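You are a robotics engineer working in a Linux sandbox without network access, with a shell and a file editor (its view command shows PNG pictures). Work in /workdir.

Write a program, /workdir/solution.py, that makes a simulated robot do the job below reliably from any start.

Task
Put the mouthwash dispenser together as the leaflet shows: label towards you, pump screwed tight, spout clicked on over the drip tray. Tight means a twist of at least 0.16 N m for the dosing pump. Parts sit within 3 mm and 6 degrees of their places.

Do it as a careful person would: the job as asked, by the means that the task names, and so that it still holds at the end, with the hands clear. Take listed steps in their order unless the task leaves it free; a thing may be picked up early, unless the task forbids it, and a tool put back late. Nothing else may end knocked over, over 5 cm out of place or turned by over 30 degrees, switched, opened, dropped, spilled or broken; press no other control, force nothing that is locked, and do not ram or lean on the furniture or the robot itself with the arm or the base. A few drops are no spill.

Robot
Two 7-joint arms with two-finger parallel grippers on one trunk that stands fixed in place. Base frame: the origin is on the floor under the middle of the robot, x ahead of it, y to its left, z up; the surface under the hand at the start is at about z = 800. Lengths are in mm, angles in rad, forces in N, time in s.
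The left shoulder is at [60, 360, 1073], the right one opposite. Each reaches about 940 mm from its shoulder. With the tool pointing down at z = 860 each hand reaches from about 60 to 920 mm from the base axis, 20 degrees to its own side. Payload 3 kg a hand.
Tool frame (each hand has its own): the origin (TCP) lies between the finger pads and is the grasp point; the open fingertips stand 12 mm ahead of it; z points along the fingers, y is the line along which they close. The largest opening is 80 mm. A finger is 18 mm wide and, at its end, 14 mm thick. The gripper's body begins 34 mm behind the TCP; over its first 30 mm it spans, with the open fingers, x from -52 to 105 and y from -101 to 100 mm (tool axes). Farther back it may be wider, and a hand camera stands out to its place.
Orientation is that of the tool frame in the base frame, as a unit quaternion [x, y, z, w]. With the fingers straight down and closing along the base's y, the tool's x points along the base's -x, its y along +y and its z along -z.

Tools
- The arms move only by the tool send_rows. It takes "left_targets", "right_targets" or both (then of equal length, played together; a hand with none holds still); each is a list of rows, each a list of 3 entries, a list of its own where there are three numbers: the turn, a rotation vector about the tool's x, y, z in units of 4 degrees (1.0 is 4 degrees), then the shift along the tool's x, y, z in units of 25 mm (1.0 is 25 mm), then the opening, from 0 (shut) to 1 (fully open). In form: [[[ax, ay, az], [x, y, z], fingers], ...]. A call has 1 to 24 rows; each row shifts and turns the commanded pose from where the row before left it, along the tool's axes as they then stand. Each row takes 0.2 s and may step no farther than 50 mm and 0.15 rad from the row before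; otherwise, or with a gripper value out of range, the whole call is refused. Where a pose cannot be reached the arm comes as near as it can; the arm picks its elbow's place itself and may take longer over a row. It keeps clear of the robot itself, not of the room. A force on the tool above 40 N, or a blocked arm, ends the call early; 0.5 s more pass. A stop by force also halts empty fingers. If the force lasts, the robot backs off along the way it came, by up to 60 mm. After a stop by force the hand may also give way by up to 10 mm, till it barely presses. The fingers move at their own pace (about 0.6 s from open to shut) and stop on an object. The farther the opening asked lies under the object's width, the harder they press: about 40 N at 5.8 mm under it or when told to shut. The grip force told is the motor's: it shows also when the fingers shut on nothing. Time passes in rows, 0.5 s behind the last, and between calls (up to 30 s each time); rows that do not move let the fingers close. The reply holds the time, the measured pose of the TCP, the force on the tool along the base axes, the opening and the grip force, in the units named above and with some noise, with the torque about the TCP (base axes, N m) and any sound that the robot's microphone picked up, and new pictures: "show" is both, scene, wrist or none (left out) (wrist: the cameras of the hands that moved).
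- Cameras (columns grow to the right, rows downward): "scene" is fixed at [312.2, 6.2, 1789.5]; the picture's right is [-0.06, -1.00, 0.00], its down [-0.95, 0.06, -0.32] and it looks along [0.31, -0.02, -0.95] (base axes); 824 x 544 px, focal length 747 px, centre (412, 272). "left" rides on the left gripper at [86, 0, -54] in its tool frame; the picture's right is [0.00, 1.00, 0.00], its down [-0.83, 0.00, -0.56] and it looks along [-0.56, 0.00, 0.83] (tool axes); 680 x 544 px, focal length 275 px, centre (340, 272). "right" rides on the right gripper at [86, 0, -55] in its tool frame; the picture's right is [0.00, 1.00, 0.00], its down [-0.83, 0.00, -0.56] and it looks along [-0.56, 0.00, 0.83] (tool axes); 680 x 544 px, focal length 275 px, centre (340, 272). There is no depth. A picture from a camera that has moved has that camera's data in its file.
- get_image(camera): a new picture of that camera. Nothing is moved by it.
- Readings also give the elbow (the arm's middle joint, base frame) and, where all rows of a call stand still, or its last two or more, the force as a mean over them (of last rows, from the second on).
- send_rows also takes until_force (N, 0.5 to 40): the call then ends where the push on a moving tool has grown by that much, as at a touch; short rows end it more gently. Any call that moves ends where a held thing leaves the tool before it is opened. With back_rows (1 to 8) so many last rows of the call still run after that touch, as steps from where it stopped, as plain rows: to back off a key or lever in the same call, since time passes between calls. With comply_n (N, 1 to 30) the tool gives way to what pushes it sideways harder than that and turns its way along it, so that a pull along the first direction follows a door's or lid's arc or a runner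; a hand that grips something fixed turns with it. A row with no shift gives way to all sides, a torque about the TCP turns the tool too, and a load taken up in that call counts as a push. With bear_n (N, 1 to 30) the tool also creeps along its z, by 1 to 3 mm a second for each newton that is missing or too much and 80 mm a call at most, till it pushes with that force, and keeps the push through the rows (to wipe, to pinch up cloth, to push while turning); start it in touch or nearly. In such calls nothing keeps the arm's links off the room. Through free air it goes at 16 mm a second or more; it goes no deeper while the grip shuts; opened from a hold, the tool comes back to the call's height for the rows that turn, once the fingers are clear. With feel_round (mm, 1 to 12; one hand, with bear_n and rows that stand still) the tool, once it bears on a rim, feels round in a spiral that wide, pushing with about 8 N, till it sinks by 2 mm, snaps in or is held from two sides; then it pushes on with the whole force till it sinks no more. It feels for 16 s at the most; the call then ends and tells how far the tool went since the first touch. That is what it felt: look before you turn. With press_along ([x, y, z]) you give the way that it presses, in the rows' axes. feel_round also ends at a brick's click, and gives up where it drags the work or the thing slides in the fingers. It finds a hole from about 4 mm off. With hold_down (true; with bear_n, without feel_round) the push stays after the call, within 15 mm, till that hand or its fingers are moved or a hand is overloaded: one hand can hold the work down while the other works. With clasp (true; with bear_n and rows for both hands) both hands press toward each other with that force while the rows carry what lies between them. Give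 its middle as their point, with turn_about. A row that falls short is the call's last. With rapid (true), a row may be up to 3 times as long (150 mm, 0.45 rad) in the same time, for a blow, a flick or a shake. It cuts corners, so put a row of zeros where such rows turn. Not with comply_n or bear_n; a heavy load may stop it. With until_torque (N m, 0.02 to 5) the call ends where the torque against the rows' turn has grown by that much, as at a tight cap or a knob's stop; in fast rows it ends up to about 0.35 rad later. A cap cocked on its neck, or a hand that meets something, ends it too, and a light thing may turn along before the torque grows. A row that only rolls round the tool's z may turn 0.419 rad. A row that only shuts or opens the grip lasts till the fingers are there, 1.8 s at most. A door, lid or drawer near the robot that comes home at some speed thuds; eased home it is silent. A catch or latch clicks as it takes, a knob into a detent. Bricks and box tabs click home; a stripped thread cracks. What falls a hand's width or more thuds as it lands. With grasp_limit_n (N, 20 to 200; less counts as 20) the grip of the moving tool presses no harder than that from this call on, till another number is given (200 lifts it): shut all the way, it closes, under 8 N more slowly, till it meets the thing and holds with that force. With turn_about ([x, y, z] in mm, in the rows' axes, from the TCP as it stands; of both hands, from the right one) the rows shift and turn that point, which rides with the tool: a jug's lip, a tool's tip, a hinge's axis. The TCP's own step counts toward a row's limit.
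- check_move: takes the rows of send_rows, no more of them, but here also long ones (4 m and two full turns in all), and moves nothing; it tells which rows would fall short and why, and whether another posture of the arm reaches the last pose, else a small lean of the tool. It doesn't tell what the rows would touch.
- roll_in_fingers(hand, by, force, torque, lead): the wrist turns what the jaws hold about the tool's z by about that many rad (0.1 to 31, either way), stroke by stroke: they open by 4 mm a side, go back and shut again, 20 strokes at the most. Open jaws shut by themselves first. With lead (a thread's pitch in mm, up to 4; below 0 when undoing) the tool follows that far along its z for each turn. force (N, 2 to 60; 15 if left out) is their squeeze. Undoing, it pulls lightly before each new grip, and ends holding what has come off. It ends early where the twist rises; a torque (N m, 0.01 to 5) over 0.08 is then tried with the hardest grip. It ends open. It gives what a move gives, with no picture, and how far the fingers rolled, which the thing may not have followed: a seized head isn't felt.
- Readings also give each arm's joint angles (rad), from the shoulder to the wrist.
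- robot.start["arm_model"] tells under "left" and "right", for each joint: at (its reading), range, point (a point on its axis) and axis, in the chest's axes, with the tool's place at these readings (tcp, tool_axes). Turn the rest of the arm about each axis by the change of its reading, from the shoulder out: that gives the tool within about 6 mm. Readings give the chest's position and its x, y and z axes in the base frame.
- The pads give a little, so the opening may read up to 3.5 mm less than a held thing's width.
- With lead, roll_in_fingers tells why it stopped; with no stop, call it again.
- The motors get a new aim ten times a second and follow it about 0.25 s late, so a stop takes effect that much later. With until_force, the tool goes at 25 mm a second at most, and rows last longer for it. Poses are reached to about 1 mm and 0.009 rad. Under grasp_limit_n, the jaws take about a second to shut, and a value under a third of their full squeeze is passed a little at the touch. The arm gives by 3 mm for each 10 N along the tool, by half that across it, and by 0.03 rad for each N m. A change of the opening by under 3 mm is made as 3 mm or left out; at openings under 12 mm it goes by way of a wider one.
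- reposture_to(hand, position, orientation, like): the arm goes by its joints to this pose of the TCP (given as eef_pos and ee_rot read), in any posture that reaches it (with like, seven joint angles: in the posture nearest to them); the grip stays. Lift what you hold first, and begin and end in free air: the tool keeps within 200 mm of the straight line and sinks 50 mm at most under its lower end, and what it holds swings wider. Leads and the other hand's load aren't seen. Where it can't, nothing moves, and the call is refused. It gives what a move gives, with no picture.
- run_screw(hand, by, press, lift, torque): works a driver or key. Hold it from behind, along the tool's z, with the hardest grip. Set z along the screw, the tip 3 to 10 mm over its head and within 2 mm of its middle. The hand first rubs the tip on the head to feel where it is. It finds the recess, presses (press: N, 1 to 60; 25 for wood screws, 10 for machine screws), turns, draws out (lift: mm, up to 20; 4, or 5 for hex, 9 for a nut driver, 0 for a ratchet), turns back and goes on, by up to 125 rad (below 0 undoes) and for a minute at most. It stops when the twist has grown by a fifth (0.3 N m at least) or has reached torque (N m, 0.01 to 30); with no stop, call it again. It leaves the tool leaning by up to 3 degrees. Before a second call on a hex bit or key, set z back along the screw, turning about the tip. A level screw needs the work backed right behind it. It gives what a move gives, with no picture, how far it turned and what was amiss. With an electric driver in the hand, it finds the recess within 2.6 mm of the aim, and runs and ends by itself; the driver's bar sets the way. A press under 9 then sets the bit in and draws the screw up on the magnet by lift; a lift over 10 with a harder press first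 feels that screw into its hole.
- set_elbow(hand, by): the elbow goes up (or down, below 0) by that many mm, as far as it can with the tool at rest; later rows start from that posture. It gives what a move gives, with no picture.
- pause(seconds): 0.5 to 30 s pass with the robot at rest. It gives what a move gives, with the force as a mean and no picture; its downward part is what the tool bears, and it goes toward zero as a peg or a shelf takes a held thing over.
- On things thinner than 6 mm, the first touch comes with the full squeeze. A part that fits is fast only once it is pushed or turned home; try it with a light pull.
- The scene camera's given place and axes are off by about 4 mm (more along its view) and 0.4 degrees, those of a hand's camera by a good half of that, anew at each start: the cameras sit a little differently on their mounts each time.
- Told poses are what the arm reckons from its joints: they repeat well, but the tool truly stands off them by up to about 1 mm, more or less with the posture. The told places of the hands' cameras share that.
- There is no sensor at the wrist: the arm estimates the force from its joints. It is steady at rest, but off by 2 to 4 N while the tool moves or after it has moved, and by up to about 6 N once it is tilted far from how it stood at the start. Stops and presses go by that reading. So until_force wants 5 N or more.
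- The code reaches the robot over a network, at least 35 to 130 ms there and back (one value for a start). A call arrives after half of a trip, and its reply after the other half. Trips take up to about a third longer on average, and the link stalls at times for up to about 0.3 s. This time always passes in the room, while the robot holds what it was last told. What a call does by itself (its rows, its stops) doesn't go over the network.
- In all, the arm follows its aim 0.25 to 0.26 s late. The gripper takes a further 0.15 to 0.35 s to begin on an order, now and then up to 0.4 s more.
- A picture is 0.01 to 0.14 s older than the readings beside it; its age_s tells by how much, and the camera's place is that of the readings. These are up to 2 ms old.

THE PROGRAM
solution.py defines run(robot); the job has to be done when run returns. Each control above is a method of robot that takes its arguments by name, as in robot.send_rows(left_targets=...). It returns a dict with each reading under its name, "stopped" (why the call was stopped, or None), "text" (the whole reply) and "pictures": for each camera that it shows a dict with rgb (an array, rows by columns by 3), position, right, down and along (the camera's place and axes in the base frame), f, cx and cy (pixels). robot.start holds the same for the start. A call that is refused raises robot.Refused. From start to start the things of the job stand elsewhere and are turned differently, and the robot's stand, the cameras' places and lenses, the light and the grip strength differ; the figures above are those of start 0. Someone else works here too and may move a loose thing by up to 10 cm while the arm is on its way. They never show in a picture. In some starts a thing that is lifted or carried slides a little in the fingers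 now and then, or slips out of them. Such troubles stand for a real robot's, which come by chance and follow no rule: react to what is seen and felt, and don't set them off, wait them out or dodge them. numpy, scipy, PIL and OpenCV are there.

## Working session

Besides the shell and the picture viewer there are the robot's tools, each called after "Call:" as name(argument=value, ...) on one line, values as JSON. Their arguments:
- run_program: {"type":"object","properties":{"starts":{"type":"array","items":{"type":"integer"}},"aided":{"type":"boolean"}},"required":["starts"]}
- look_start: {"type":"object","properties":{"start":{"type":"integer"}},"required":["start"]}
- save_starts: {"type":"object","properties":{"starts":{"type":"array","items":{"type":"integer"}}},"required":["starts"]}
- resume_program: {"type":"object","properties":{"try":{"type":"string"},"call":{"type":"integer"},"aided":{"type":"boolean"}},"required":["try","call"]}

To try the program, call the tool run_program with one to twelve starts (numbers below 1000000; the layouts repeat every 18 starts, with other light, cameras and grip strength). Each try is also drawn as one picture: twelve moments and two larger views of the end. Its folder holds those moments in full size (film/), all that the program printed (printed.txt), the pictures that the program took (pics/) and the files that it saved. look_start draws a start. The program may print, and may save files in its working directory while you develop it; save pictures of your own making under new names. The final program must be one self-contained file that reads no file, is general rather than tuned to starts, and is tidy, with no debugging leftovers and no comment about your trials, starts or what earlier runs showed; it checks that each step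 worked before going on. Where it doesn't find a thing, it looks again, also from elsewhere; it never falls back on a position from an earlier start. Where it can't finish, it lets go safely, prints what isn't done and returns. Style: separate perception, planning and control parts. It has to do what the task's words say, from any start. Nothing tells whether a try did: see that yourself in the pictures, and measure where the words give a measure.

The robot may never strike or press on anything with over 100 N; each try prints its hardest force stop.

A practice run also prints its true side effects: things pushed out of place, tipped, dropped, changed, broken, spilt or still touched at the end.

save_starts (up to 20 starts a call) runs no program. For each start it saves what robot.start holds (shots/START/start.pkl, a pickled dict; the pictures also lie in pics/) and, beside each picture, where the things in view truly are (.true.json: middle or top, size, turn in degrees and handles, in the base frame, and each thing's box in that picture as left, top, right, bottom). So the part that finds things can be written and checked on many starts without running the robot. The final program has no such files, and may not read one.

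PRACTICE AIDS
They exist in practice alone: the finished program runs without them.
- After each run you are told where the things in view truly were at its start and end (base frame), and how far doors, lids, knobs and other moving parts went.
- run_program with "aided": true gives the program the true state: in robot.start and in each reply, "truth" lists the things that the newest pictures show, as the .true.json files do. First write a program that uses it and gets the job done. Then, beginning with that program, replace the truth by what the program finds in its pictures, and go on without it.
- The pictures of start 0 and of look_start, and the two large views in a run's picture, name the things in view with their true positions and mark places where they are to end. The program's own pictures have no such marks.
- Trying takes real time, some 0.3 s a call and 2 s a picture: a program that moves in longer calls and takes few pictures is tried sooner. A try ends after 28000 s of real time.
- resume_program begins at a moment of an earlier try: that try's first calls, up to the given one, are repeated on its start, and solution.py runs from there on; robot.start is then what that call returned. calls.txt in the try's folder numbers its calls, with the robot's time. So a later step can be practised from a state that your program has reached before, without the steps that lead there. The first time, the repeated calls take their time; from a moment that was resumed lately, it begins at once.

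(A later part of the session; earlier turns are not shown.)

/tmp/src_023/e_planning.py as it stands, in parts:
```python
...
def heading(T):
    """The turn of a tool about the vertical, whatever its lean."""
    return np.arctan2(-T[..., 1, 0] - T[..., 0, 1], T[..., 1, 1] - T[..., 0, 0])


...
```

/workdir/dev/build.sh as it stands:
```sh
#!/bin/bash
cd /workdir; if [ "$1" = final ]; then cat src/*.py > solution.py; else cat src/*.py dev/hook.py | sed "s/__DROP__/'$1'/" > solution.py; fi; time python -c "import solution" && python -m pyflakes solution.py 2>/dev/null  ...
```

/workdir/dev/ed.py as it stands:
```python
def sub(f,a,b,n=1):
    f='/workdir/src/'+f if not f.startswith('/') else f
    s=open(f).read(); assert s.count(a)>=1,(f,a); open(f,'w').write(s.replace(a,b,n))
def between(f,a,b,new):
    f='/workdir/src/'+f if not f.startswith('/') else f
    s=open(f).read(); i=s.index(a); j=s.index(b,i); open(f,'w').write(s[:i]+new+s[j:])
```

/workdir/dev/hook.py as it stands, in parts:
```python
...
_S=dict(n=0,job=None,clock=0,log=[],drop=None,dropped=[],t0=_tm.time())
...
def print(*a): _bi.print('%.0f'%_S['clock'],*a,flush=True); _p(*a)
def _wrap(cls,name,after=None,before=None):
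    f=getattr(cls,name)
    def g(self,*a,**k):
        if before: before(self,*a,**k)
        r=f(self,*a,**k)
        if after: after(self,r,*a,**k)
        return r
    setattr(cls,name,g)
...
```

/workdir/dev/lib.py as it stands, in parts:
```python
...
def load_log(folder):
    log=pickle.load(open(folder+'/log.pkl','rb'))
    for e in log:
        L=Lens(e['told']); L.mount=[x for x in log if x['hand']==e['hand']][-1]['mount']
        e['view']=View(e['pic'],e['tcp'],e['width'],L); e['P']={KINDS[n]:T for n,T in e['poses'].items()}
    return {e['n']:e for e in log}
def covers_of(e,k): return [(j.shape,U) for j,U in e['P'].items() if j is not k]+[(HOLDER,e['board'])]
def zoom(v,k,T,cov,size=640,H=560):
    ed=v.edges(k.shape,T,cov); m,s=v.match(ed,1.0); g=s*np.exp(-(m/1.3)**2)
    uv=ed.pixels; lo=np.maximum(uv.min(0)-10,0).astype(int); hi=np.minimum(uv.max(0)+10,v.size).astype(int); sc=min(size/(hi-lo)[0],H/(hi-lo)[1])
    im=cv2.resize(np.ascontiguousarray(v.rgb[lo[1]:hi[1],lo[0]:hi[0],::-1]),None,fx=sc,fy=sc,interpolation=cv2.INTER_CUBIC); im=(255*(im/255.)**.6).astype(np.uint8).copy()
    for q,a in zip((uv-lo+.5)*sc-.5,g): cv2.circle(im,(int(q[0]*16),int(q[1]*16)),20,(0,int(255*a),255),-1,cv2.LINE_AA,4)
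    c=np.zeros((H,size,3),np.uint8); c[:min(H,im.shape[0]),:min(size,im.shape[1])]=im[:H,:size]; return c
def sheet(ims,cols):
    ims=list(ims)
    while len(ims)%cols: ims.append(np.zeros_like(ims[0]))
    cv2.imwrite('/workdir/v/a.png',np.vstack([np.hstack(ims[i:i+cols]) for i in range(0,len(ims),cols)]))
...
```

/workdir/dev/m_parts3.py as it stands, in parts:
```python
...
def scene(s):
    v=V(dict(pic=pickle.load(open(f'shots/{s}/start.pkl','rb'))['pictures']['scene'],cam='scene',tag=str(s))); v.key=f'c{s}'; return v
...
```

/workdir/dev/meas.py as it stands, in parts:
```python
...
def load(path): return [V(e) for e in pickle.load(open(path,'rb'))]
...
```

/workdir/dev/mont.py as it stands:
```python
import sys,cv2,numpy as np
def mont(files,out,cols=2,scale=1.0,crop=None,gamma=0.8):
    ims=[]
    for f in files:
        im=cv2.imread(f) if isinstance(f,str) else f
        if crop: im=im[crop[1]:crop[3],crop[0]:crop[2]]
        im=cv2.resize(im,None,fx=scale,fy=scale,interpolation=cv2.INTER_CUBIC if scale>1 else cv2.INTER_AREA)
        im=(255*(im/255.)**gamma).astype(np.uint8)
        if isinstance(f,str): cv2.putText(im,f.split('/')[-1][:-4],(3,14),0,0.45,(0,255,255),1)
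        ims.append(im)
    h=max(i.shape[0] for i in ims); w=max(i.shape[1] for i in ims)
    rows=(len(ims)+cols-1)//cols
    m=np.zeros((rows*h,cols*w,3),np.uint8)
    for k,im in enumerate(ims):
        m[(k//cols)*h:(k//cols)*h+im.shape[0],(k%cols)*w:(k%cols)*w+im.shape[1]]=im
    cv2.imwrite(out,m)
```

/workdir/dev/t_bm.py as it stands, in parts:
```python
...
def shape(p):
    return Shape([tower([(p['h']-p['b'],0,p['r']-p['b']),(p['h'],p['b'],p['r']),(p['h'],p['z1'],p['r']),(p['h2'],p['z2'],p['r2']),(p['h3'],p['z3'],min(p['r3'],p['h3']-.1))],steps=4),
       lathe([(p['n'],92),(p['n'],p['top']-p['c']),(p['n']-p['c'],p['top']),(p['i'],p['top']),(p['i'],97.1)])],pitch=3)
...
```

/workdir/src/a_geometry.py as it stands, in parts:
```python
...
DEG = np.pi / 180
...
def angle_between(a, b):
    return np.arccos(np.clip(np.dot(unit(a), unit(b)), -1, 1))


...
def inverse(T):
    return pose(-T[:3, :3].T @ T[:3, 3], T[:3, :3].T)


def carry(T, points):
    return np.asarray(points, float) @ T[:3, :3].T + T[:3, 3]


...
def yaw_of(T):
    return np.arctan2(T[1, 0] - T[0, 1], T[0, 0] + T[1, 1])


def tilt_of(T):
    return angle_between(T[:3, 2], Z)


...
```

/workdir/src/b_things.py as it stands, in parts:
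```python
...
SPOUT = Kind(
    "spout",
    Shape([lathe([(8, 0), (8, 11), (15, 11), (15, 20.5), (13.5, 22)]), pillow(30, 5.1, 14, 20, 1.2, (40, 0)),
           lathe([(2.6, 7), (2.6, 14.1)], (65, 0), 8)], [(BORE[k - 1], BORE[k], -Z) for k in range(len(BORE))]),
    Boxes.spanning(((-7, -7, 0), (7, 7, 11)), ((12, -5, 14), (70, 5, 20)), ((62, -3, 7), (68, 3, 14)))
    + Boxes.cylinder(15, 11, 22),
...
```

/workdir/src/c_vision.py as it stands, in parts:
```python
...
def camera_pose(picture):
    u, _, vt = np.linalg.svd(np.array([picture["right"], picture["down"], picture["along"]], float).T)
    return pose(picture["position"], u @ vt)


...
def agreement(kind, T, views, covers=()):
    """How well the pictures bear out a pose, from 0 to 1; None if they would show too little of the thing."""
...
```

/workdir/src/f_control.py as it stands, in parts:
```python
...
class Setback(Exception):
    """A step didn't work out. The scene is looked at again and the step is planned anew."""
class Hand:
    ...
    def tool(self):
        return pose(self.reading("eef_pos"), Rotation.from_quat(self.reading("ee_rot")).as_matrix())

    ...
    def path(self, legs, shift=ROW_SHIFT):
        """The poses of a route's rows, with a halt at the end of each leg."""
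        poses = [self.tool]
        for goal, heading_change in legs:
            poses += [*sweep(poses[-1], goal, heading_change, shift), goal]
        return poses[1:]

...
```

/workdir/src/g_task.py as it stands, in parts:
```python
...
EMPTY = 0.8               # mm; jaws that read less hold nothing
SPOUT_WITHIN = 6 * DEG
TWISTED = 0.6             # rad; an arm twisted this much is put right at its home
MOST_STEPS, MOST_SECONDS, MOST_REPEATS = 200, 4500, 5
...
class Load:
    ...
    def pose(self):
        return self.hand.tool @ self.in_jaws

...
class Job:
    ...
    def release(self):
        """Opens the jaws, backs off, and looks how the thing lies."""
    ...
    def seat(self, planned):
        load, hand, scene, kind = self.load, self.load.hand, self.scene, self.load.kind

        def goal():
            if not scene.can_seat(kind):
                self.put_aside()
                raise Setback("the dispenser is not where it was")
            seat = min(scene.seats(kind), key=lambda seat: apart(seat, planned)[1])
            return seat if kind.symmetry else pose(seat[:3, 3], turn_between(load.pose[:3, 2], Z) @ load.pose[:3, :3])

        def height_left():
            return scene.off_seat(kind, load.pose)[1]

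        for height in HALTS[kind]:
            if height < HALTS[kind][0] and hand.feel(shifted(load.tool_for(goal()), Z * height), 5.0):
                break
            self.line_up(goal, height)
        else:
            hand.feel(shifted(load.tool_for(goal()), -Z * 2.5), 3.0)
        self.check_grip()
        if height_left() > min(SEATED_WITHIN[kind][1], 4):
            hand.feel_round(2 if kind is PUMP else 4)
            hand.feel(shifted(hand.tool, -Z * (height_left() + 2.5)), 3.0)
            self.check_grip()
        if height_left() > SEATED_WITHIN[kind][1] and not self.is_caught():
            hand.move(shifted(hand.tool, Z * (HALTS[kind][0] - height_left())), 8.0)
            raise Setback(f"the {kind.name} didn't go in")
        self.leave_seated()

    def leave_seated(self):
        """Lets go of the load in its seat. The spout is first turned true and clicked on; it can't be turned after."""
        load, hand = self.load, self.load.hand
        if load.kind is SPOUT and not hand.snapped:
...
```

```bash
cd /workdir/dev; python - <<'E'
from lib import *
for f in sorted(glob.glob('/workdir/runs/02[01236]_start*')):
    if not os.path.exists(f+'/log.pkl'): continue
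    log=pickle.load(open(f+'/log.pkl','rb'))
    if not log or 'spout' not in log[-1].get('seated',{}): continue
    held=[i for i,e in enumerate(log) if e['load']=='spout' and e['poses']['spout'][2,3]>940]
    if not held: continue
    i=held[-1] if '026' not in f else held[0]; e=log[i]; a=log[i+1]
    g=lambda e,n:e['truth'].get(n,{})
    T=e['poses']['spout']; tool=pose(e['tcp'],camera_pose(e['pic'])[:3,:3]@e['told'][:3,:3].T); G=inverse(T)@tool
    print(f[-11:],e['n'],'est %.1f'%(yaw_of(T)/DEG),'true',g(e,'pump spout').get('yaw'),'after',g(a,'pump spout').get('yaw'),'bottle',g(e,'square mouthwash bottle').get('yaw'),g(a,'square mouthwash bottle').get('yaw'),'stand %.1f'%(yaw_of(e['poses']['stand'])/DEG),g(e,'dispenser stand').get('yaw'),'grip head %.0f lean %.0f'%(heading(G)/DEG,np.arccos(-G[2,2])/DEG),G[:3,3],e['width'])
E
```

```text
021_start62 79 est -90.4 true -91.0 after -90.0 bottle -88.0 -89.0 stand -0.2 -90.0 grip head -143 lean 1 [ 0.7  0.4 16.1] 28.6
021_start64 70 est -90.0 true -91.0 after -91.0 bottle -89.0 -89.0 stand 0.1 -90.0 grip head -1 lean 1 [ 0.2  0.1 17.8] 28.8
021_start65 70 est -90.0 true -90.0 after -91.0 bottle -88.0 -89.0 stand -0.2 -90.0 grip head -0 lean 1 [-0.  0. 17.] 28.8
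021_start67 63 est -90.0 true -90.0 after -92.0 bottle -89.0 -90.0 stand -0.0 -90.0 grip head -144 lean 25 [-0.9 -0.8 18.6] 28.9
021_start71 96 est -90.1 true -89.0 after -90.0 bottle -89.0 -90.0 stand -0.1 -90.0 grip head 0 lean 1 [ 0.4  0.1 17.9] 28.8
022_start72 81 est -89.9 true -90.0 after -90.0 bottle -89.0 -89.0 stand -0.0 -90.0 grip head -20 lean 0 [ 0.  -0.1 17. ] 28.6
022_start73 96 est -89.5 true -91.0 after -92.0 bottle -89.0 -90.0 stand -0.0 -90.0 grip head -38 lean 25 [-0.   0.1 19.1] 28.8
022_start74 64 est -89.8 true -90.0 after -91.0 bottle -89.0 -90.0 stand 0.1 -90.0 grip head 19 lean 1 [-0.7 -0.3 20.8] 28.9
022_start76 76 est -89.4 true -89.0 after -89.0 bottle -89.0 -90.0 stand 0.2 -90.0 grip head -0 lean 1 [ 0.4  0.1 18. ] 28.6
022_start78 98 est -89.8 true -93.0 after -94.0 bottle -88.0 -90.0 stand -0.0 -90.0 grip head -147 lean 24 [-0.8 -0.9 20.3] 28.7
022_start79 65 est -89.7 true -90.0 after -90.0 bottle -89.0 -90.0 stand 0.0 -90.0 grip head -1 lean 1 [-1.  -0.  18.6] 28.8
022_start80 60 est -90.0 true -90.0 after -90.0 bottle -90.0 -90.0 stand -0.1 -90.0 grip head -180 lean 1 [ 0.  -0.3 17.7] 28.9
022_start81 108 est -90.2 true -90.0 after -90.0 bottle -88.0 -90.0 stand 0.0 -90.0 grip head 0 lean 12 [-0.2 -0.1 17.9] 28.6
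023_start84 38 est -90.1 true -90.0 after -90.0 bottle -89.0 -90.0 stand 0.2 -90.0 grip head -5 lean 0 [-2.   0.2 18.2] 28.5
023_start85 46 est -89.9 true -90.0 after -90.0 bottle -89.0 -89.0 stand -0.2 -90.0 grip head -144 lean 24 [-0.5 -0.7 18.3] 29.0
023_start86 53 est -90.5 true -91.0 after -91.0 bottle -88.0 -89.0 stand -0.3 -90.0 grip head -1 lean 1 [-0.4  0.4 16.2] 28.9
023_start87 49 est -90.2 true -89.0 after -89.0 bottle -89.0 -90.0 stand -0.0 -90.0 grip head 163 lean 24 [-2.3  0.4 17.8] 28.6
023_start88 66 est -90.6 true -91.0 after -90.0 bottle -88.0 -90.0 stand -0.1 -90.0 grip head 160 lean 1 [ 0.1  0.1 16.3] 29.0
023_start89 49 est -90.3 true -92.0 after -93.0 bottle -88.0 -89.0 stand -0.2 -90.0 grip head -38 lean 22 [-0.1 -0.  20.8] 28.8
023_start90 62 est -90.0 true -91.0 after -91.0 bottle -88.0 -89.0 stand 0.0 -90.0 grip head -0 lean 1 [ 0.   0.  17.1] 28.8
023_start91 37 est -89.9 true -90.0 after -90.0 bottle -89.0 -89.0 stand 0.0 -90.0 grip head 19 lean 0 [ 0.1  0.  17.1] 28.5
023_start93 49 est -89.5 true -91.0 after -91.0 bottle -88.0 -89.0 stand 0.3 -90.0 grip head -162 lean 25 [-1.5 -0.6 20.6] 28.5
023_start94 40 est -90.3 true -90.0 after -90.0 bottle -89.0 -90.0 stand -0.0 -90.0 grip head 142 lean 1 [ 0.4 -0.5 16.5] 28.6
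26_start100 42 est -85.9 true -86.0 after -86.0 bottle -88.0 -89.0 stand 0.0 -90.0 grip head -38 lean 12 [-0.2  0.2 18.2] 28.8
26_start101 47 est -76.2 true -76.0 after -76.0 bottle -90.0 -90.0 stand -0.1 -90.0 grip head 179 lean 12 [ 0.4  0.1 18.5] 29.0
026_start96 50 est -115.8 true -116.0 after -115.0 bottle -88.0 -88.0 stand -0.1 -90.0 grip head -141 lean 12 [-0.4 -0.1 16.9] 29.1
026_start97 63 est -94.4 true -94.0 after -94.0 bottle -89.0 -89.0 stand -0.2 -90.0 grip head 180 lean 0 [-0.3 -0.1 17. ] 28.8
026_start98 40 est -104.4 true -104.0 after -104.0 bottle -88.0 -88.0 stand 0.2 -90.0 grip head 142 lean 12 [-0.2  0.1 23.9] 28.8
```

```bash
cd /workdir/dev; python - <<'E'
from lib import *
ims=[]
for f,n in (('022_start78',98),('023_start89',49),('022_start73',96)):
    log=load_log('/workdir/runs/'+f)
    for m in (n,n+1):
        e=log[m]; ims.append(zoom(e['view'],SPOUT,e['P'][SPOUT],covers_of(e,SPOUT),500,400)); print(f,m,agreement(SPOUT,e['P'][SPOUT],[e['view']],covers_of(e,SPOUT)),tilt_of(e['P'][SPOUT])/DEG,e['truth']['pump spout'],carry(e['P'][SPOUT],SPOUT.shape.middle))
sheet(ims[::2]+ims[1::2],3)
E
```

```text
022_start78 98 0.7326135536529419 0.4911970890155274 {'name': 'pump spout', 'centre': [548.0, -51.0, 978.0], 'size': [85.0, 30.0, 22.0], 'yaw': -93.0, 'tilt': 2, 'foot_top_z': [965.0, 990.0]} [550.6 -51.6 978.4]
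022_start78 99 0.8545187646883682 0.9488044660577518 {'name': 'pump spout', 'centre': [549.0, -51.0, 959.0], 'size': [85.0, 30.0, 22.0], 'yaw': -94.0, 'tilt': 0, 'foot_top_z': [948.0, 971.0]} [548.6 -49.8 958.5]
023_start89 49 0.7535288161524759 0.200845170097051 {'name': 'pump spout', 'centre': [649.0, 99.0, 977.0], 'size': [85.0, 30.0, 22.0], 'yaw': -92.0, 'tilt': 2, 'foot_top_z': [964.0, 990.0]} [648.8  98.5 978.8]
023_start89 50 0.6607060264535262 0.6057629231798256 {'name': 'pump spout', 'centre': [649.0, 99.0, 959.0], 'size': [85.0, 30.0, 22.0], 'yaw': -93.0, 'tilt': 0, 'foot_top_z': [948.0, 971.0]} [649.5  98.  960.6]
022_start73 96 0.7058677119829996 0.1601014313182256 {'name': 'pump spout', 'centre': [599.0, -101.0, 980.0], 'size': [85.0, 30.0, 22.0], 'yaw': -91.0, 'tilt': 1, 'foot_top_z': [968.0, 992.0]} [ 599.8 -101.1  979.1]
022_start73 97 0.8457475962829152 0.8960082732007404 {'name': 'pump spout', 'centre': [599.0, -101.0, 959.0], 'size': [85.0, 30.0, 22.0], 'yaw': -92.0, 'tilt': 0, 'foot_top_z': [948.0, 971.0]} [ 597.4 -102.7  958.2]
```

View /workdir/v/a.png

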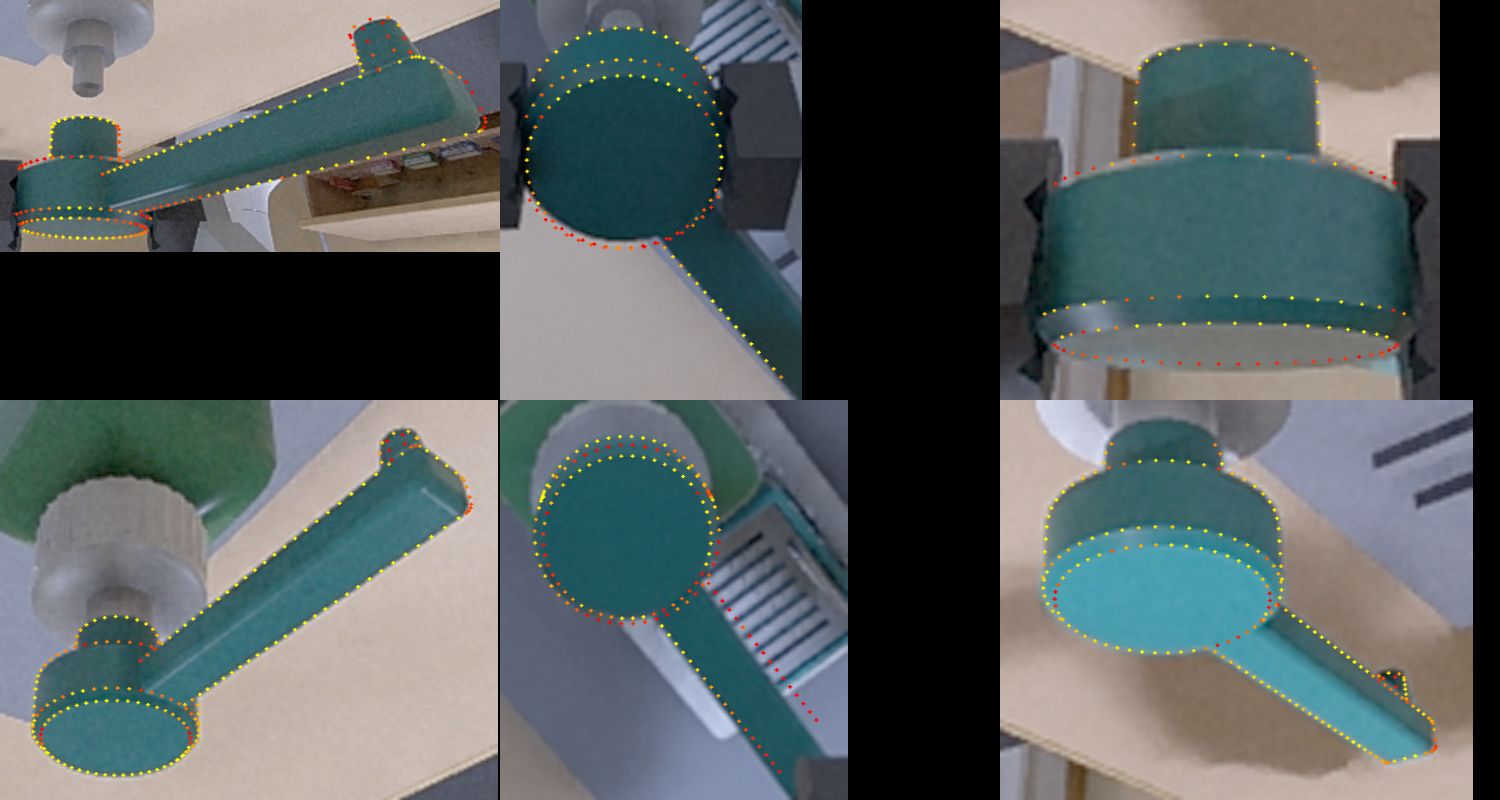

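```bash
cd /workdir && python - <<'E'
import sys; sys.path.insert(0,'dev')
from ed import *
sub('g_task.py','''            raise Setback(f"the {kind.name} didn't go in")
        self.leave_seated()
''','''            raise Setback(f"the {kind.name} didn't go in")
        if kind is SPOUT and angle_between(hand.tool[:3, 2], -Z) > CLICK_LEAN:
            self.release()
        else:
            self.leave_seated()
''')
sub('g_task.py','''SPOUT_WITHIN = 6 * DEG
''','''CLICK_LEAN = 17 * DEG     # a hand that leans more can't see where the spout points, and takes it anew to click it on
SPOUT_WITHIN = 6 * DEG
''')
open('dev/hook.py','a').write('''
if 'two' in _DROP:
    CLICK_LEAN=-1
    _wrap(Job,'release',lambda j,r:globals().update(CLICK_LEAN=17*DEG) if _S.get('rel') is SPOUT and j.scene.poses[SPOUT][2,3]>930 else None,lambda j:_S.update(rel=j.load.kind))
''')
E
dev/build.sh "two"
```

```text
real	0m0.714s
user	0m0.839s
sys	0m0.076s
```

Call:
run_program(starts=[102,103,104,105,106,107,99,92,95], aided=true)

```text
start 102: the program ran to its end; ended at 664 s after 345 calls; force stops 0; side effects: none; picture: runs/027_start102/film.png
truly, at the start (base frame, mm): drip tray middle [670.0, 53.0, 820.0], turned -71.0 degrees; drip grate middle [683.0, -408.0, 818.0], turned -79.0 degrees; square mouthwash bottle middle [673.0, -44.0, 865.0], turned 10.0 degrees; dosing pump middle [513.0, -315.0, 824.0], turned 75.0 degrees; pump spout middle [572.0, 101.0, 818.0], turned -166.0 degrees; dispenser stand middle [550.0, -110.0, 830.0], turned -90.0 degrees; grey work board middle [590.0, -110.0, 857.0], turned -90.0 degrees; check stamp middle [750.0, -510.0, 834.0], turned -90.0 degrees; new toilet roll middle [860.0, -420.0, 857.0], turned 0.0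 degrees; dispenser leaflet middle [833.0, -110.0, 933.0], turned -90.0 degrees; cleaning check card middle [580.0, -590.0, 800.0], turned -88.0 degrees
truly, at the end (base frame, mm): drip tray middle [550.0, -146.0, 834.0], turned -90.0 degrees; drip grate middle [550.0, -145.0, 849.0], turned -90.0 degrees; square mouthwash bottle middle [550.0, -73.0, 879.0], turned -90.0 degrees; dosing pump middle [550.0, -73.0, 896.0], turned -107.0 degrees; pump spout middle [550.0, -101.0, 959.0], turned -90.0 degrees; mug middle [650.0, 420.0, 847.0], turned 0.0 degrees; cleaning check card middle [580.0, -590.0, 800.0], turned -88.0 degrees; sponge middle [620.0, 620.0, 816.0]; glass cleaner spray trigger middle [813.0, 365.0, 1025.0], turned to -0.0 degrees (shut 0.0, open 20.0); dispenser stand middle [550.0, -110.0, 830.0], turned -90.0 degrees
truly, parts that move: glass cleaner spray trigger turns from 0 (shut) to 20 (open) degrees: -0 at the start, -0 to -0 on the way, -0 at the end; bathroom cleaner spray trigger turns from 0 (shut) to 20 (open) degrees: -0 at the start, -0 to -0 on the way, -0 at the end; ink pad lid turns from 0 (shut) to 180 (open) degrees: 180 at the start, 180 to 180 on the way, 180 at the end
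293 Setback: the right hand was stopped: stopped in row 6 (right hand): the held thing left the tool; the commanded pose is now the measured one.
297 Setback: the pump slipped out of the jaws.
372 Setback: the right hand was stopped: stopped in row 9 (right hand): the held thing left the tool; the commanded pose is now the measured one.
375 Setback: the pump slipped out of the jaws.
664 The dispenser is put together.
664 real 1391 s

start 103: the program ran to its end; ended at 463 s after 253 calls; force stops 0; side effects: none; picture: runs/027_start103/film.png
truly, at the start (base frame, mm): drip tray middle [551.0, 187.0, 819.0], turned -146.0 degrees; drip grate middle [641.0, -65.0, 820.0], turned -173.0 degrees; square mouthwash bottle middle [644.0, 115.0, 865.0], turned -119.0 degrees; dosing pump middle [454.0, -122.0, 819.0], turned 138.0 degrees; pump spout middle [694.0, -261.0, 818.0], turned -80.0 degrees; measuring jug middle [820.0, 220.0, 872.0], turned 140.0 degrees; glass cleaner spray middle [850.0, 365.0, 935.0], turned 0.0 degrees; mug middle [650.0, 420.0, 847.0], turned 0.0 degrees; dispenser stand middle [550.0, -110.0, 830.0], turned -90.0 degrees; dispenser leaflet middle [833.0, -110.0, 933.0], turned -90.0 degrees; bathroom cleaner spray middle [810.0, 485.0, 935.0], turned 0.0 degrees; grey work board middle [590.0, -110.0, 857.0], turned -90.0 degrees; check stamp middle [750.0, -510.0, 834.0], turned -90.0 degrees
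truly, at the end (base frame, mm): drip tray middle [550.0, -146.0, 834.0], turned 180.0 degrees; drip grate middle [549.0, -147.0, 849.0], turned -90.0 degrees; square mouthwash bottle middle [551.0, -73.0, 879.0], turned -90.0 degrees; dosing pump middle [551.0, -73.0, 896.0], turned -135.0 degrees; pump spout middle [551.0, -101.0, 959.0], turned -90.0 degrees; mug middle [650.0, 420.0, 847.0], turned 0.0 degrees; bathroom cleaner spray trigger middle [773.0, 485.0, 1025.0], turned to -0.0 degrees (shut 0.0, open 20.0); cleaning check card middle [580.0, -590.0, 800.0], turned -88.0 degrees; sponge middle [620.0, 620.0, 816.0]; glass cleaner spray trigger middle [813.0, 365.0, 1025.0], turned to -0.0 degrees (shut 0.0, open 20.0); dispenser stand middle [550.0, -110.0, 830.0], turned -90.0 degrees
truly, parts that move: bathroom cleaner spray trigger turns from 0 (shut) to 20 (open) degrees: -0 at the start, -0 to -0 on the way, -0 at the end; glass cleaner spray trigger turns from 0 (shut) to 20 (open) degrees: -0 at the start, -0 to -0 on the way, -0 at the end
463 The dispenser is put together.
463 real 1057 s

start 104: the program ran to its end; ended at 657 s after 347 calls; force stops 0; side effects: none; picture: runs/027_start104/film.png
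truly, at the start (base frame, mm): drip tray middle [761.0, 176.0, 820.0], turned -123.0 degrees; drip grate middle [793.0, 16.0, 820.0], turned 175.0 degrees; square mouthwash bottle middle [662.0, 260.0, 865.0], turned 59.0 degrees; dosing pump middle [803.0, -306.0, 819.0], turned -136.0 degrees; pump spout middle [806.0, -57.0, 818.0], turned 14.0 degrees; dispenser stand middle [700.0, -10.0, 830.0], turned -90.0 degrees; grey work board middle [740.0, -10.0, 857.0], turned -90.0 degrees; mug middle [800.0, 520.0, 847.0], turned 0.0 degrees; measuring jug middle [970.0, 320.0, 872.0], turned 140.0 degrees; cleaning check card middle [730.0, -490.0, 800.0], turned -88.0 degrees
truly, at the end (base frame, mm): drip tray middle [700.0, -46.0, 834.0], turned 0.0 degrees; drip grate middle [700.0, -46.0, 849.0], turned -90.0 degrees; square mouthwash bottle middle [700.0, 26.0, 879.0], turned -89.0 degrees; dosing pump middle [700.0, 26.0, 896.0], turned -178.0 degrees; pump spout middle [700.0, -2.0, 959.0], turned -90.0 degrees
truly, parts that move: ink pad lid turns from 0 (shut) to 180 (open) degrees: 180 at the start, 180 to 180 on the way, 180 at the end
217 Setback: the left hand was stopped: stopped in row 20 (left hand): the held thing left the tool; the commanded pose is now the measured one.
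221 Setback: the bottle slipped out of the jaws.
297 Setback: the bottle doesn't sit right.
303 Setback: the bottle is not where it was.
657 The dispenser is put together.
657 real 1329 s

start 105: the program ran to its end; ended at 2126 s after 869 calls; force stops 0; side effects: none; picture: runs/027_start105/film.png
truly, at the start (base frame, mm): drip tray middle [782.0, 114.0, 820.0], turned 73.0 degrees; drip grate middle [578.0, -134.0, 820.0], turned -86.0 degrees; square mouthwash bottle middle [779.0, 4.0, 865.0], turned 128.0 degrees; dosing pump middle [810.0, -324.0, 813.0], turned -68.0 degrees; pump spout middle [677.0, -257.0, 818.0], turned -104.0 degrees; dispenser stand middle [650.0, -10.0, 830.0], turned -90.0 degrees; cleaning check card middle [680.0, -490.0, 800.0], turned -88.0 degrees; grey work board middle [690.0, -10.0, 857.0], turned -90.0 degrees; check stamp middle [850.0, -410.0, 834.0], turned -90.0 degrees
truly, at the end (base frame, mm): drip tray middle [651.0, -46.0, 834.0], turned -90.0 degrees; drip grate middle [650.0, -45.0, 849.0], turned -90.0 degrees; square mouthwash bottle middle [649.0, 26.0, 879.0], turned -90.0 degrees; dosing pump middle [649.0, 26.0, 896.0], turned -73.0 degrees; pump spout middle [649.0, -1.0, 959.0], turned -90.0 degrees; cleaning check card middle [680.0, -490.0, 800.0], turned -88.0 degrees
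truly, parts that move: ink pad lid turns from 0 (shut) to 180 (open) degrees: 180 at the start, 180 to 180 on the way, 180 at the end; glass cleaner spray trigger turns from 0 (shut) to 20 (open) degrees: -0 at the start, -0 to -0 on the way, -0 at the end; bathroom cleaner spray trigger turns from 0 (shut) to 20 (open) degrees: -0 at the start, -0 to -0 on the way, -0 at the end
319 Setback: the bottle didn't go in.
894 Setback: the pump is not in sight.
1159 Setback: the pump is not in sight.
1489 Setback: the pump is not in sight.
1749 Setback: the pump is not in sight.
2087 Setback: the pump is not in sight.
2121 Not done: the pump is not in its place; the spout is not in its place.
2121 real 4357 s

start 106: the program ran to its end; ended at 519 s after 265 calls; force stops 0; side effects: none; picture: runs/027_start106/film.png
truly, at the start (base frame, mm): drip tray middle [700.0, 170.0, 820.0], turned -93.0 degrees; drip grate middle [749.0, -248.0, 826.0], turned 50.0 degrees; square mouthwash bottle middle [789.0, 110.0, 865.0], turned 83.0 degrees; dosing pump middle [670.0, -315.0, 817.0], turned 7.0 degrees; pump spout middle [807.0, -372.0, 818.0], turned -44.0 degrees; dispenser stand middle [750.0, -110.0, 830.0], turned -90.0 degrees; grey work board middle [790.0, -110.0, 857.0], turned -90.0 degrees
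truly, at the end (base frame, mm): drip tray middle [751.0, -146.0, 834.0], turned 0.0 degrees; drip grate middle [751.0, -146.0, 849.0], turned -90.0 degrees; square mouthwash bottle middle [751.0, -74.0, 879.0], turned -90.0 degrees; dosing pump middle [751.0, -74.0, 896.0], turned 176.0 degrees; pump spout middle [751.0, -101.0, 959.0], turned -90.0 degrees
truly, parts that move: glass cleaner spray trigger turns from 0 (shut) to 20 (open) degrees: -0 at the start, -0 to -0 on the way, -0 at the end; ink pad lid turns from 0 (shut) to 180 (open) degrees: 180 at the start, 180 to 180 on the way, 180 at the end
248 Setback: the pump couldn't be brought to its seat with that grip.
519 The dispenser is put together.
519 real 1103 s

start 107: the program ran to its end; ended at 567 s after 306 calls; force stops 0; side effects: none; picture: runs/027_start107/film.png
truly, at the start (base frame, mm): drip tray middle [545.0, 142.0, 818.0], turned -33.0 degrees; drip grate middle [557.0, -35.0, 820.0], turned -104.0 degrees; square mouthwash bottle middle [673.0, 319.0, 865.0], turned 18.0 degrees; dosing pump middle [740.0, 198.0, 822.0], turned 156.0 degrees; pump spout middle [793.0, 6.0, 818.0], turned -105.0 degrees; check stamp middle [850.0, -310.0, 834.0], turned -90.0 degrees; cleaning check card middle [680.0, -390.0, 800.0], turned -88.0 degrees; new toilet roll middle [960.0, -220.0, 857.0], turned 0.0 degrees; dispenser stand middle [650.0, 90.0, 830.0], turned -90.0 degrees; grey work board middle [690.0, 90.0, 857.0], turned -90.0 degrees; dispenser leaflet middle [933.0, 90.0, 933.0], turned -90.0 degrees; night light middle [1025.0, -410.0, 963.0], turned -90.0 degrees
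truly, at the end (base frame, mm): drip tray middle [651.0, 54.0, 834.0], turned 180.0 degrees; drip grate middle [651.0, 54.0, 849.0], turned -91.0 degrees; square mouthwash bottle middle [651.0, 126.0, 879.0], turned -90.0 degrees; dosing pump middle [651.0, 126.0, 896.0], turned 122.0 degrees; pump spout middle [650.0, 98.0, 959.0], turned -91.0 degrees; cleaning check card middle [680.0, -390.0, 800.0], turned -88.0 degrees
truly, parts that move: glass cleaner spray trigger turns from 0 (shut) to 20 (open) degrees: -0 at the start, -0 to -0 on the way, -0 at the end; bathroom cleaner spray trigger turns from 0 (shut) to 20 (open) degrees: -0 at the start, -0 to -0 on the way, -0 at the end; second drawer unit drawer slides from 0 (shut) to 535 (open) mm: 0 at the start, 0 to 0 on the way, 0 at the end; left cupboard door turns from 0 (shut) to 108 (open) degrees: 0 at the start, 0 to 0 on the way, 0 at the end
110 Setback: the tray is not where it was.
218 Setback: the left hand was stopped: stopped in row 9 (left hand): the held thing left the tool; the commanded pose is now the measured one.
221 Setback: the bottle slipped out of the jaws.
567 The dispenser is put together.
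567 real 1220 s

start 99: the program ran to its end; ended at 456 s after 236 calls; force stops 0; side effects: none; picture: runs/027_start99/film.png
truly, at the start (base frame, mm): drip tray middle [551.0, 195.0, 819.0], turned -16.0 degrees; drip grate middle [636.0, -97.0, 825.0], turned 94.0 degrees; square mouthwash bottle middle [771.0, 81.0, 865.0], turned 3.0 degrees; dosing pump middle [688.0, -208.0, 822.0], turned -21.0 degrees; pump spout middle [701.0, 209.0, 818.0], turned -150.0 degrees; dispenser stand middle [650.0, 40.0, 830.0], turned -90.0 degrees; grey work board middle [690.0, 40.0, 857.0], turned -90.0 degrees; cleaning check card middle [680.0, -440.0, 800.0], turned -88.0 degrees; check stamp middle [850.0, -360.0, 834.0], turned -90.0 degrees
truly, at the end (base frame, mm): drip tray middle [650.0, 5.0, 834.0], turned 0.0 degrees; drip grate middle [650.0, 4.0, 849.0], turned -90.0 degrees; square mouthwash bottle middle [650.0, 76.0, 879.0], turned -89.0 degrees; dosing pump middle [650.0, 76.0, 896.0], turned 106.0 degrees; pump spout middle [650.0, 49.0, 959.0], turned -91.0 degrees; cleaning check card middle [680.0, -440.0, 800.0], turned -88.0 degrees
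truly, parts that move: ink pad lid turns from 0 (shut) to 180 (open) degrees: 180 at the start, 180 to 180 on the way, 180 at the end
456 The dispenser is put together.
456 real 1030 s

start 92: the program ran to its end; ended at 641 s after 337 calls; force stops 0; side effects: none; picture: runs/027_start92/film.png
truly, at the start (base frame, mm): drip tray middle [779.0, 208.0, 820.0], turned -75.0 degrees; drip grate middle [755.0, 112.0, 820.0], turned 91.0 degrees; square mouthwash bottle middle [744.0, -152.0, 865.0], turned -91.0 degrees; dosing pump middle [787.0, -268.0, 822.0], turned -22.0 degrees; pump spout middle [841.0, -236.0, 818.0], turned -90.0 degrees; dispenser stand middle [700.0, -10.0, 830.0], turned -90.0 degrees; cleaning check card middle [730.0, -490.0, 800.0], turned -88.0 degrees; grey work board middle [740.0, -10.0, 857.0], turned -90.0 degrees; check stamp middle [900.0, -410.0, 834.0], turned -90.0 degrees
truly, at the end (base frame, mm): drip tray middle [700.0, -46.0, 834.0], turned -180.0 degrees; drip grate middle [700.0, -46.0, 849.0], turned -90.0 degrees; square mouthwash bottle middle [700.0, 26.0, 879.0], turned -89.0 degrees; dosing pump middle [700.0, 26.0, 896.0], turned -17.0 degrees; pump spout middle [700.0, -1.0, 959.0], turned -90.0 degrees
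truly, parts that move: glass cleaner spray trigger turns from 0 (shut) to 20 (open) degrees: -0 at the start, -0 to -0 on the way, -0 at the end; ink pad lid turns from 0 (shut) to 180 (open) degrees: 180 at the start, 180 to 180 on the way, 180 at the end
146 Setback: the tray is not where it was.
189 Setback: the left hand was stopped: stopped in row 8 (left hand): the held thing left the tool; the commanded pose is now the measured one.
193 Setback: the tray slipped out of the jaws.
348 Setback: the right hand was stopped: stopped in row 6 (right hand): the held thing left the tool; the commanded pose is now the measured one.
352 Setback: the pump slipped out of the jaws.
641 The dispenser is put together.
641 real 1338 s

start 95: the program ran to its end; ended at 501 s after 259 calls; force stops 0; side effects: none; picture: runs/027_start95/film.png
truly, at the start (base frame, mm): drip tray middle [571.0, 136.0, 820.0], turned 108.0 degrees; drip grate middle [681.0, 79.0, 820.0], turned 65.0 degrees; square mouthwash bottle middle [739.0, 165.0, 865.0], turned 75.0 degrees; dosing pump middle [671.0, -174.0, 822.0], turned 177.0 degrees; pump spout middle [561.0, -151.0, 812.0], turned -60.0 degrees; dispenser stand middle [650.0, -60.0, 830.0], turned -90.0 degrees; grey work board middle [690.0, -60.0, 857.0], turned -90.0 degrees; glass cleaner spray trigger middle [913.0, 415.0, 1025.0], turned to -0.0 degrees (shut 0.0, open 20.0); mug middle [750.0, 470.0, 847.0], turned 0.0 degrees; bathroom cleaner spray trigger middle [873.0, 535.0, 1025.0], turned to -0.0 degrees (shut 0.0, open 20.0); dispenser leaflet middle [933.0, -60.0, 933.0], turned -90.0 degrees; measuring jug middle [920.0, 270.0, 872.0], turned 140.0 degrees
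truly, at the end (base frame, mm): drip tray middle [650.0, -97.0, 834.0], turned 0.0 degrees; drip grate middle [650.0, -97.0, 849.0], turned -90.0 degrees; square mouthwash bottle middle [650.0, -24.0, 879.0], turned -89.0 degrees; dosing pump middle [650.0, -24.0, 896.0], turned -179.0 degrees; pump spout middle [650.0, -51.0, 959.0], turned -91.0 degrees; mug middle [750.0, 470.0, 847.0], turned 0.0 degrees; cleaning check card middle [680.0, -540.0, 800.0], turned -88.0 degrees
truly, parts that move: glass cleaner spray trigger turns from 0 (shut) to 20 (open) degrees: -0 at the start, -0 to -0 on the way, -0 at the end; bathroom cleaner spray trigger turns from 0 (shut) to 20 (open) degrees: -0 at the start, -0 to -0 on the way, -0 at the end
501 The dispenser is put together.
501 real 1136 s
```

```bash
cd /workdir; t(){ awk -v a=$2 -v b=$3 '$1>=a && $1<=b' runs/027_start$1/trace.txt | grep -v "off seat" | cut -c1-200; }; t 105 280 330; echo ...;  t 105 440 700; echo; t 104 255 305; echo; t 106 220 250
```

```text
  287 SEAT bottle
  287   look 35 r [650.1  24.6 946.5] head 180 lean 14 j3 0.6 | stand 0.71 [ 0.6 -1.6  0.6], tray 0.50, grate 0.78, bottle 0.67 [ 0.1 -1.5  6.9]
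  295    stop: the force on the tool changed by as much as w  [650.4  24.8 913.6] F [ 0.7 -1.2  1.3] w 50.9
  296    stop: the force on the tool changed by as much as w  [650.3  24.7 913.5] F [ 0.2 -1.3  0.2] w 50.9
  314    feel_round [650.3  23.4 913.5]
  316    stop: the force on the tool changed by as much as w  [650.4  23.4 913.4] F [-0.6  1.5  2.5] w 50.9
  317    stop: the force on the tool changed by as much as w  [650.8  23.3 913.5] F [0.6 1.  1.4] w 50.9
  319 Setback: the bottle didn't go in.
  319   look 36 r [650.9  21.3 945.2] head -178 lean 14 j3 0.6 | stand 0.69 [ 0.8 -1.6  0.6], tray 0.50, grate 0.76, bottle 0.69 [-0.1 -1.6  6.7]
  319    plan bottle 1 holds; rS 0.2(0.0 w51)
  321 SEAT bottle
  322   look 37 r [650.3  24.8 946.3] head -180 lean 13 j3 0.6 | stand 0.73 [ 0.7 -1.5  0.6], tray 0.52, grate 0.78, bottle 0.79 [-0.1 -1.5  0.6]
  327   look 38 r [650.8  24.9 951.8] head 180 lean 15 j3 0.6 | stand 0.71 [ 0.7 -1.5  0.6], tray 0.51, grate 0.74, bottle 0.86 [-0.9 -1.1 -0.2]
...
  445   look 53 l [650.8  24.  990.7] head -75 lean 0 j3 0.2 | bottle 0.71, pump 0.51
  451    screw True the twist at the wrist rose to the torque asked for 12.828 [649.   26.2 937.7] 
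  516    jaws 48 -> 47.7
  519   look 54 l [648.4  26.9 997.7] head -109 lean 0 j3 0.4 | bottle 0.70, pump 0.51 [-0.2  1.5  0.6]
  519 TAKE spout
  519    plan spout 35 holds; rS 4.1(3.5 w30), rS 4.3(3.7 w30), rS 4.9(4.3 w30), rS 5.1(4.6 w30)
  528   look 55 r [ 666.9 -265.2  890.3] head 56 lean 30 j3 0.0 | spout 0.74 [-0.1 -1.7  1. ]
  531   look 56 r [ 676.1 -245.7  856.9] head 56 lean 30 j3 0.1 | spout 0.73 [-0.3 -1.4  1.1]
  538    jaws 0 -> 28.6
  540   look 57 r [ 678.4 -242.3  849. ] head 56 lean 30 j3 0.1 | spout 0.69 [ 0.  -1.5  1.7]
  540    plan spout 1 holds; rS 0.6(0.0 w29)
  545 SEAT spout
  546   look 58 r [649.3  27.1 989.2] head 73 lean 25 j3 0.1 | stand 0.76 [ 0.7 -1.4  0.9], tray 0.54, grate 0.85, bottle 0.69, pump 0.54, spout 0.66 [-0.5 -1.4  1.6]
  550   look 59 r [649.8  24.  990. ] head 73 lean 24 j3 0.1 | stand 0.74 [ 0.8 -1.4  0.9], tray 0.54, grate 0.87, bottle 0.69, pump 0.55, spout 0.68 [ 0.2 -1.7  1.5]
  556   look 60 r [650.6  24.3 989.1] head 73 lean 24 j3 0.1 | stand 0.76 [ 0.7 -1.4  0.9], tray 0.54, grate 0.89, bottle 0.67, pump 0.58, spout 0.69 [-0.  -1.4  1.7]
  561    stop: the force on the tool changed by as much as w  [650.5  24.6 977.7] F [ 0.2 -1.2 -0.6] w 28.6
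  563    stop: the force on the tool changed by as much as w  [650.6  24.9 971.7] F [-0.4 -2.2  0.7] w 28.6
  564    stop: the force on the tool changed by as much as w  [650.7  24.5 971.5] F [-1.4 -1.1  0.5] w 28.6
  565    jaws 39 -> 38.5
  568   look 61 r [ 643.9    0.9 1025.1] head 73 lean 24 j3 0.1 | tray 0.57, grate 0.84, bottle 0.76, pump 0.57, spout 0.76 [ 0.1 -2.2  0.9]
  568 CLICK
  578   look 62 l [ 649.2   24.7 1037.4] head -89 lean 1 j3 0.4 | pump 0.25, spout 0.79 [-0.7 -2.6 -3.6]
  581   look 63 l [650.7  24.7 993.4] head -89 lean 1 j3 0.4 | bottle 0.67, pump 0.59, spout 0.72 [-0.7 -2.8 -3.3]
  588    jaws 0 -> 29.2
  589   look 64 l [649.4  23.8 964. ] head -89 lean 0 j3 0.4 | bottle 0.70, pump 0.59, spout 0.65 [-1.  -2.9 -2.6]
  589    askew 1.3
  604    stop:  snap [650.4  23.  962.3] F [-2.1  2.2 23.6] w 29.2
  606    jaws 39 -> 39.1
  609   look 65 l [ 650.6   24.3 1023.8] head -90 lean 1 j3 0.4 | bottle 0.66, pump 0.28, spout 0.79 [-0.  -2.6 -3.1]
  609 INSPECT
  619   look 66 l [ 656.9   28.3 1016.9] head 80 lean 10 j3 -0.0 | bottle 0.74, pump 0.49, spout 0.70
  626   look 67 l [ 643.9  -10.6 1021.9] head 0 lean 10 j3 0.1 | bottle 0.56, pump 0.60, spout 0.74
  632   look 68 l [ 651.7  -26.  1021.8] head -80 lean 0 j3 0.4 | bottle 0.67, pump 0.19, spout 0.72
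  632   find pump False [ 699.7 -402.2  814.4] tilt 76 34s 0.29 0.18 0.07 0.16 0.33 0.16 0.19 0.18 0.19 0.34 0.19 0.35 0.19 0.19 0.19 0.35 0.23 0.30
  672   look 69 r [ 704.4 -384.5  946.2] head 80 lean 0 j3 -0.1 | pump? 0.07 [  50.7 -428.2  -81.6]
  677   look 70 r [ 694.  -404.5  947.8] head 0 lean 10 j3 -0.4 | pump? 0.08 [  50.7 -428.2  -81.6]
  683   look 71 r [ 701.4 -420.6  946. ] head -80 lean 0 j3 -0.6 | pump? 0.09 [  50.7 -428.2  -81.6]
  683   find pump False [768.9 255.7 954.3] tilt 84 43s 0.29 0.08 0.20 0.15 0.23 0.13 0.19 0.18 0.24 0.24 0.36 0.23 0.14 0.19 0.19 0.26 0.24 0.40

  262   look 29 l [564.   97.1 958.3] head -55 lean 20 j3 0.0 | bottle 0.72 [ 0.   0.2 -1.3]
  262 TAKE bottle
  262    plan bottle 101 holds; lS 5.3(1.8 w52), lS 6.6(4.7 w52), lS 9.5(5.4 w52), lS 10.6(8.6 w52)
  266   look 30 l [541.3  26.9 880.8] head -142 lean 42 j3 -0.3 | stand 0.76 [ 0.2 -0.1  0.2], grate 0.85, bottle 0.71 [0.5 0.3 0.9]
  269   look 31 l [567.6  39.3 855.6] head -143 lean 40 j3 -0.3 | stand 0.77 [0.3 0.1 0.4], tray 0.67, grate 0.86, bottle 0.76 [ 0.7  0.1 -0. ]
  277    jaws 0 -> 51.5
  279   look 32 l [571.8  38.9 849.2] head -143 lean 41 j3 -0.3 | stand 0.79 [0.3 0.2 0.5], tray 0.72, grate 0.90, bottle 0.76 [ 0.1 -0.1  0.5]
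  279    plan bottle 1 holds; lS 3.6(0.0 w52)
  285 SEAT bottle
  286   look 33 l [699.7  26.8 936.2] head -91 lean 60 j3 0.7 | stand 0.81 [0.3 0.3 0.2], spout 0.75 [-0.  -0.3 -0.4], bottle 0.78 [-0.2  0.1 -0.9]
  294    jaws 62 -> 61.5
  297   look 34 l [698.8  76.6 924.4] head -91 lean 60 j3 0.7 | stand 0.68 [0.3 0.4 0.1], bottle 0.94 [ 0.1 -3.4  1.6]
  297 Setback: the bottle doesn't sit right.
  297 TAKE bottle
  297    plan bottle 86 holds; lS 0.0(0.0 w52), lS 0.0(0.0 w52), rS 0.0(0.0 w52), rS 0.0(0.0 w52)
  303   look 35 l [700.5  22.6 977.5] head 1 lean 0 j3 -0.0 | grate 0.80, bottle 0.78 [ 0.8  0.1 -1.1]
  303 Setback: the bottle is not where it was.

  221   look 26 r [ 602.1 -326.   880.5] head -172 lean 29 j3 0.4 | pump 0.81 [ 0.3 -0.7 -0.1]
  223   look 27 r [ 620.6 -323.5  846.1] head -171 lean 28 j3 0.3 | pump 0.74 [ 0.2 -0.6 -0.1]
  230    jaws 0 -> 34.2
  233   look 28 r [ 625.5 -321.7  837.2] head -171 lean 28 j3 0.3 | pump 0.79 [ 0.2  0.2 -0.7]
  233    plan pump 1 holds; rS 3.5(0.0 w34), rS 3.5(0.0 w34), rS 3.6(0.0 w34)
  233   look 29 r [ 625.5 -321.7  837.2] head -171 lean 28 j3 0.3 | pump 0.79 [ 0.2  0.2 -0.7]
  233 PUT ASIDE
  244    stop: the force on the tool changed by as much as w  [ 540.3 -225.4  819.6] F [-0.3  0.2 -2.2] w 34.2
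  245    stop: the force on the tool changed by as much as w  [ 540.2 -225.4  819.6] F [ 0.4  1.2 -2.3] w 34.2
  246    jaws 44 -> 44.2
  248 Setback: the pump couldn't be brought to its seat with that grip.
```

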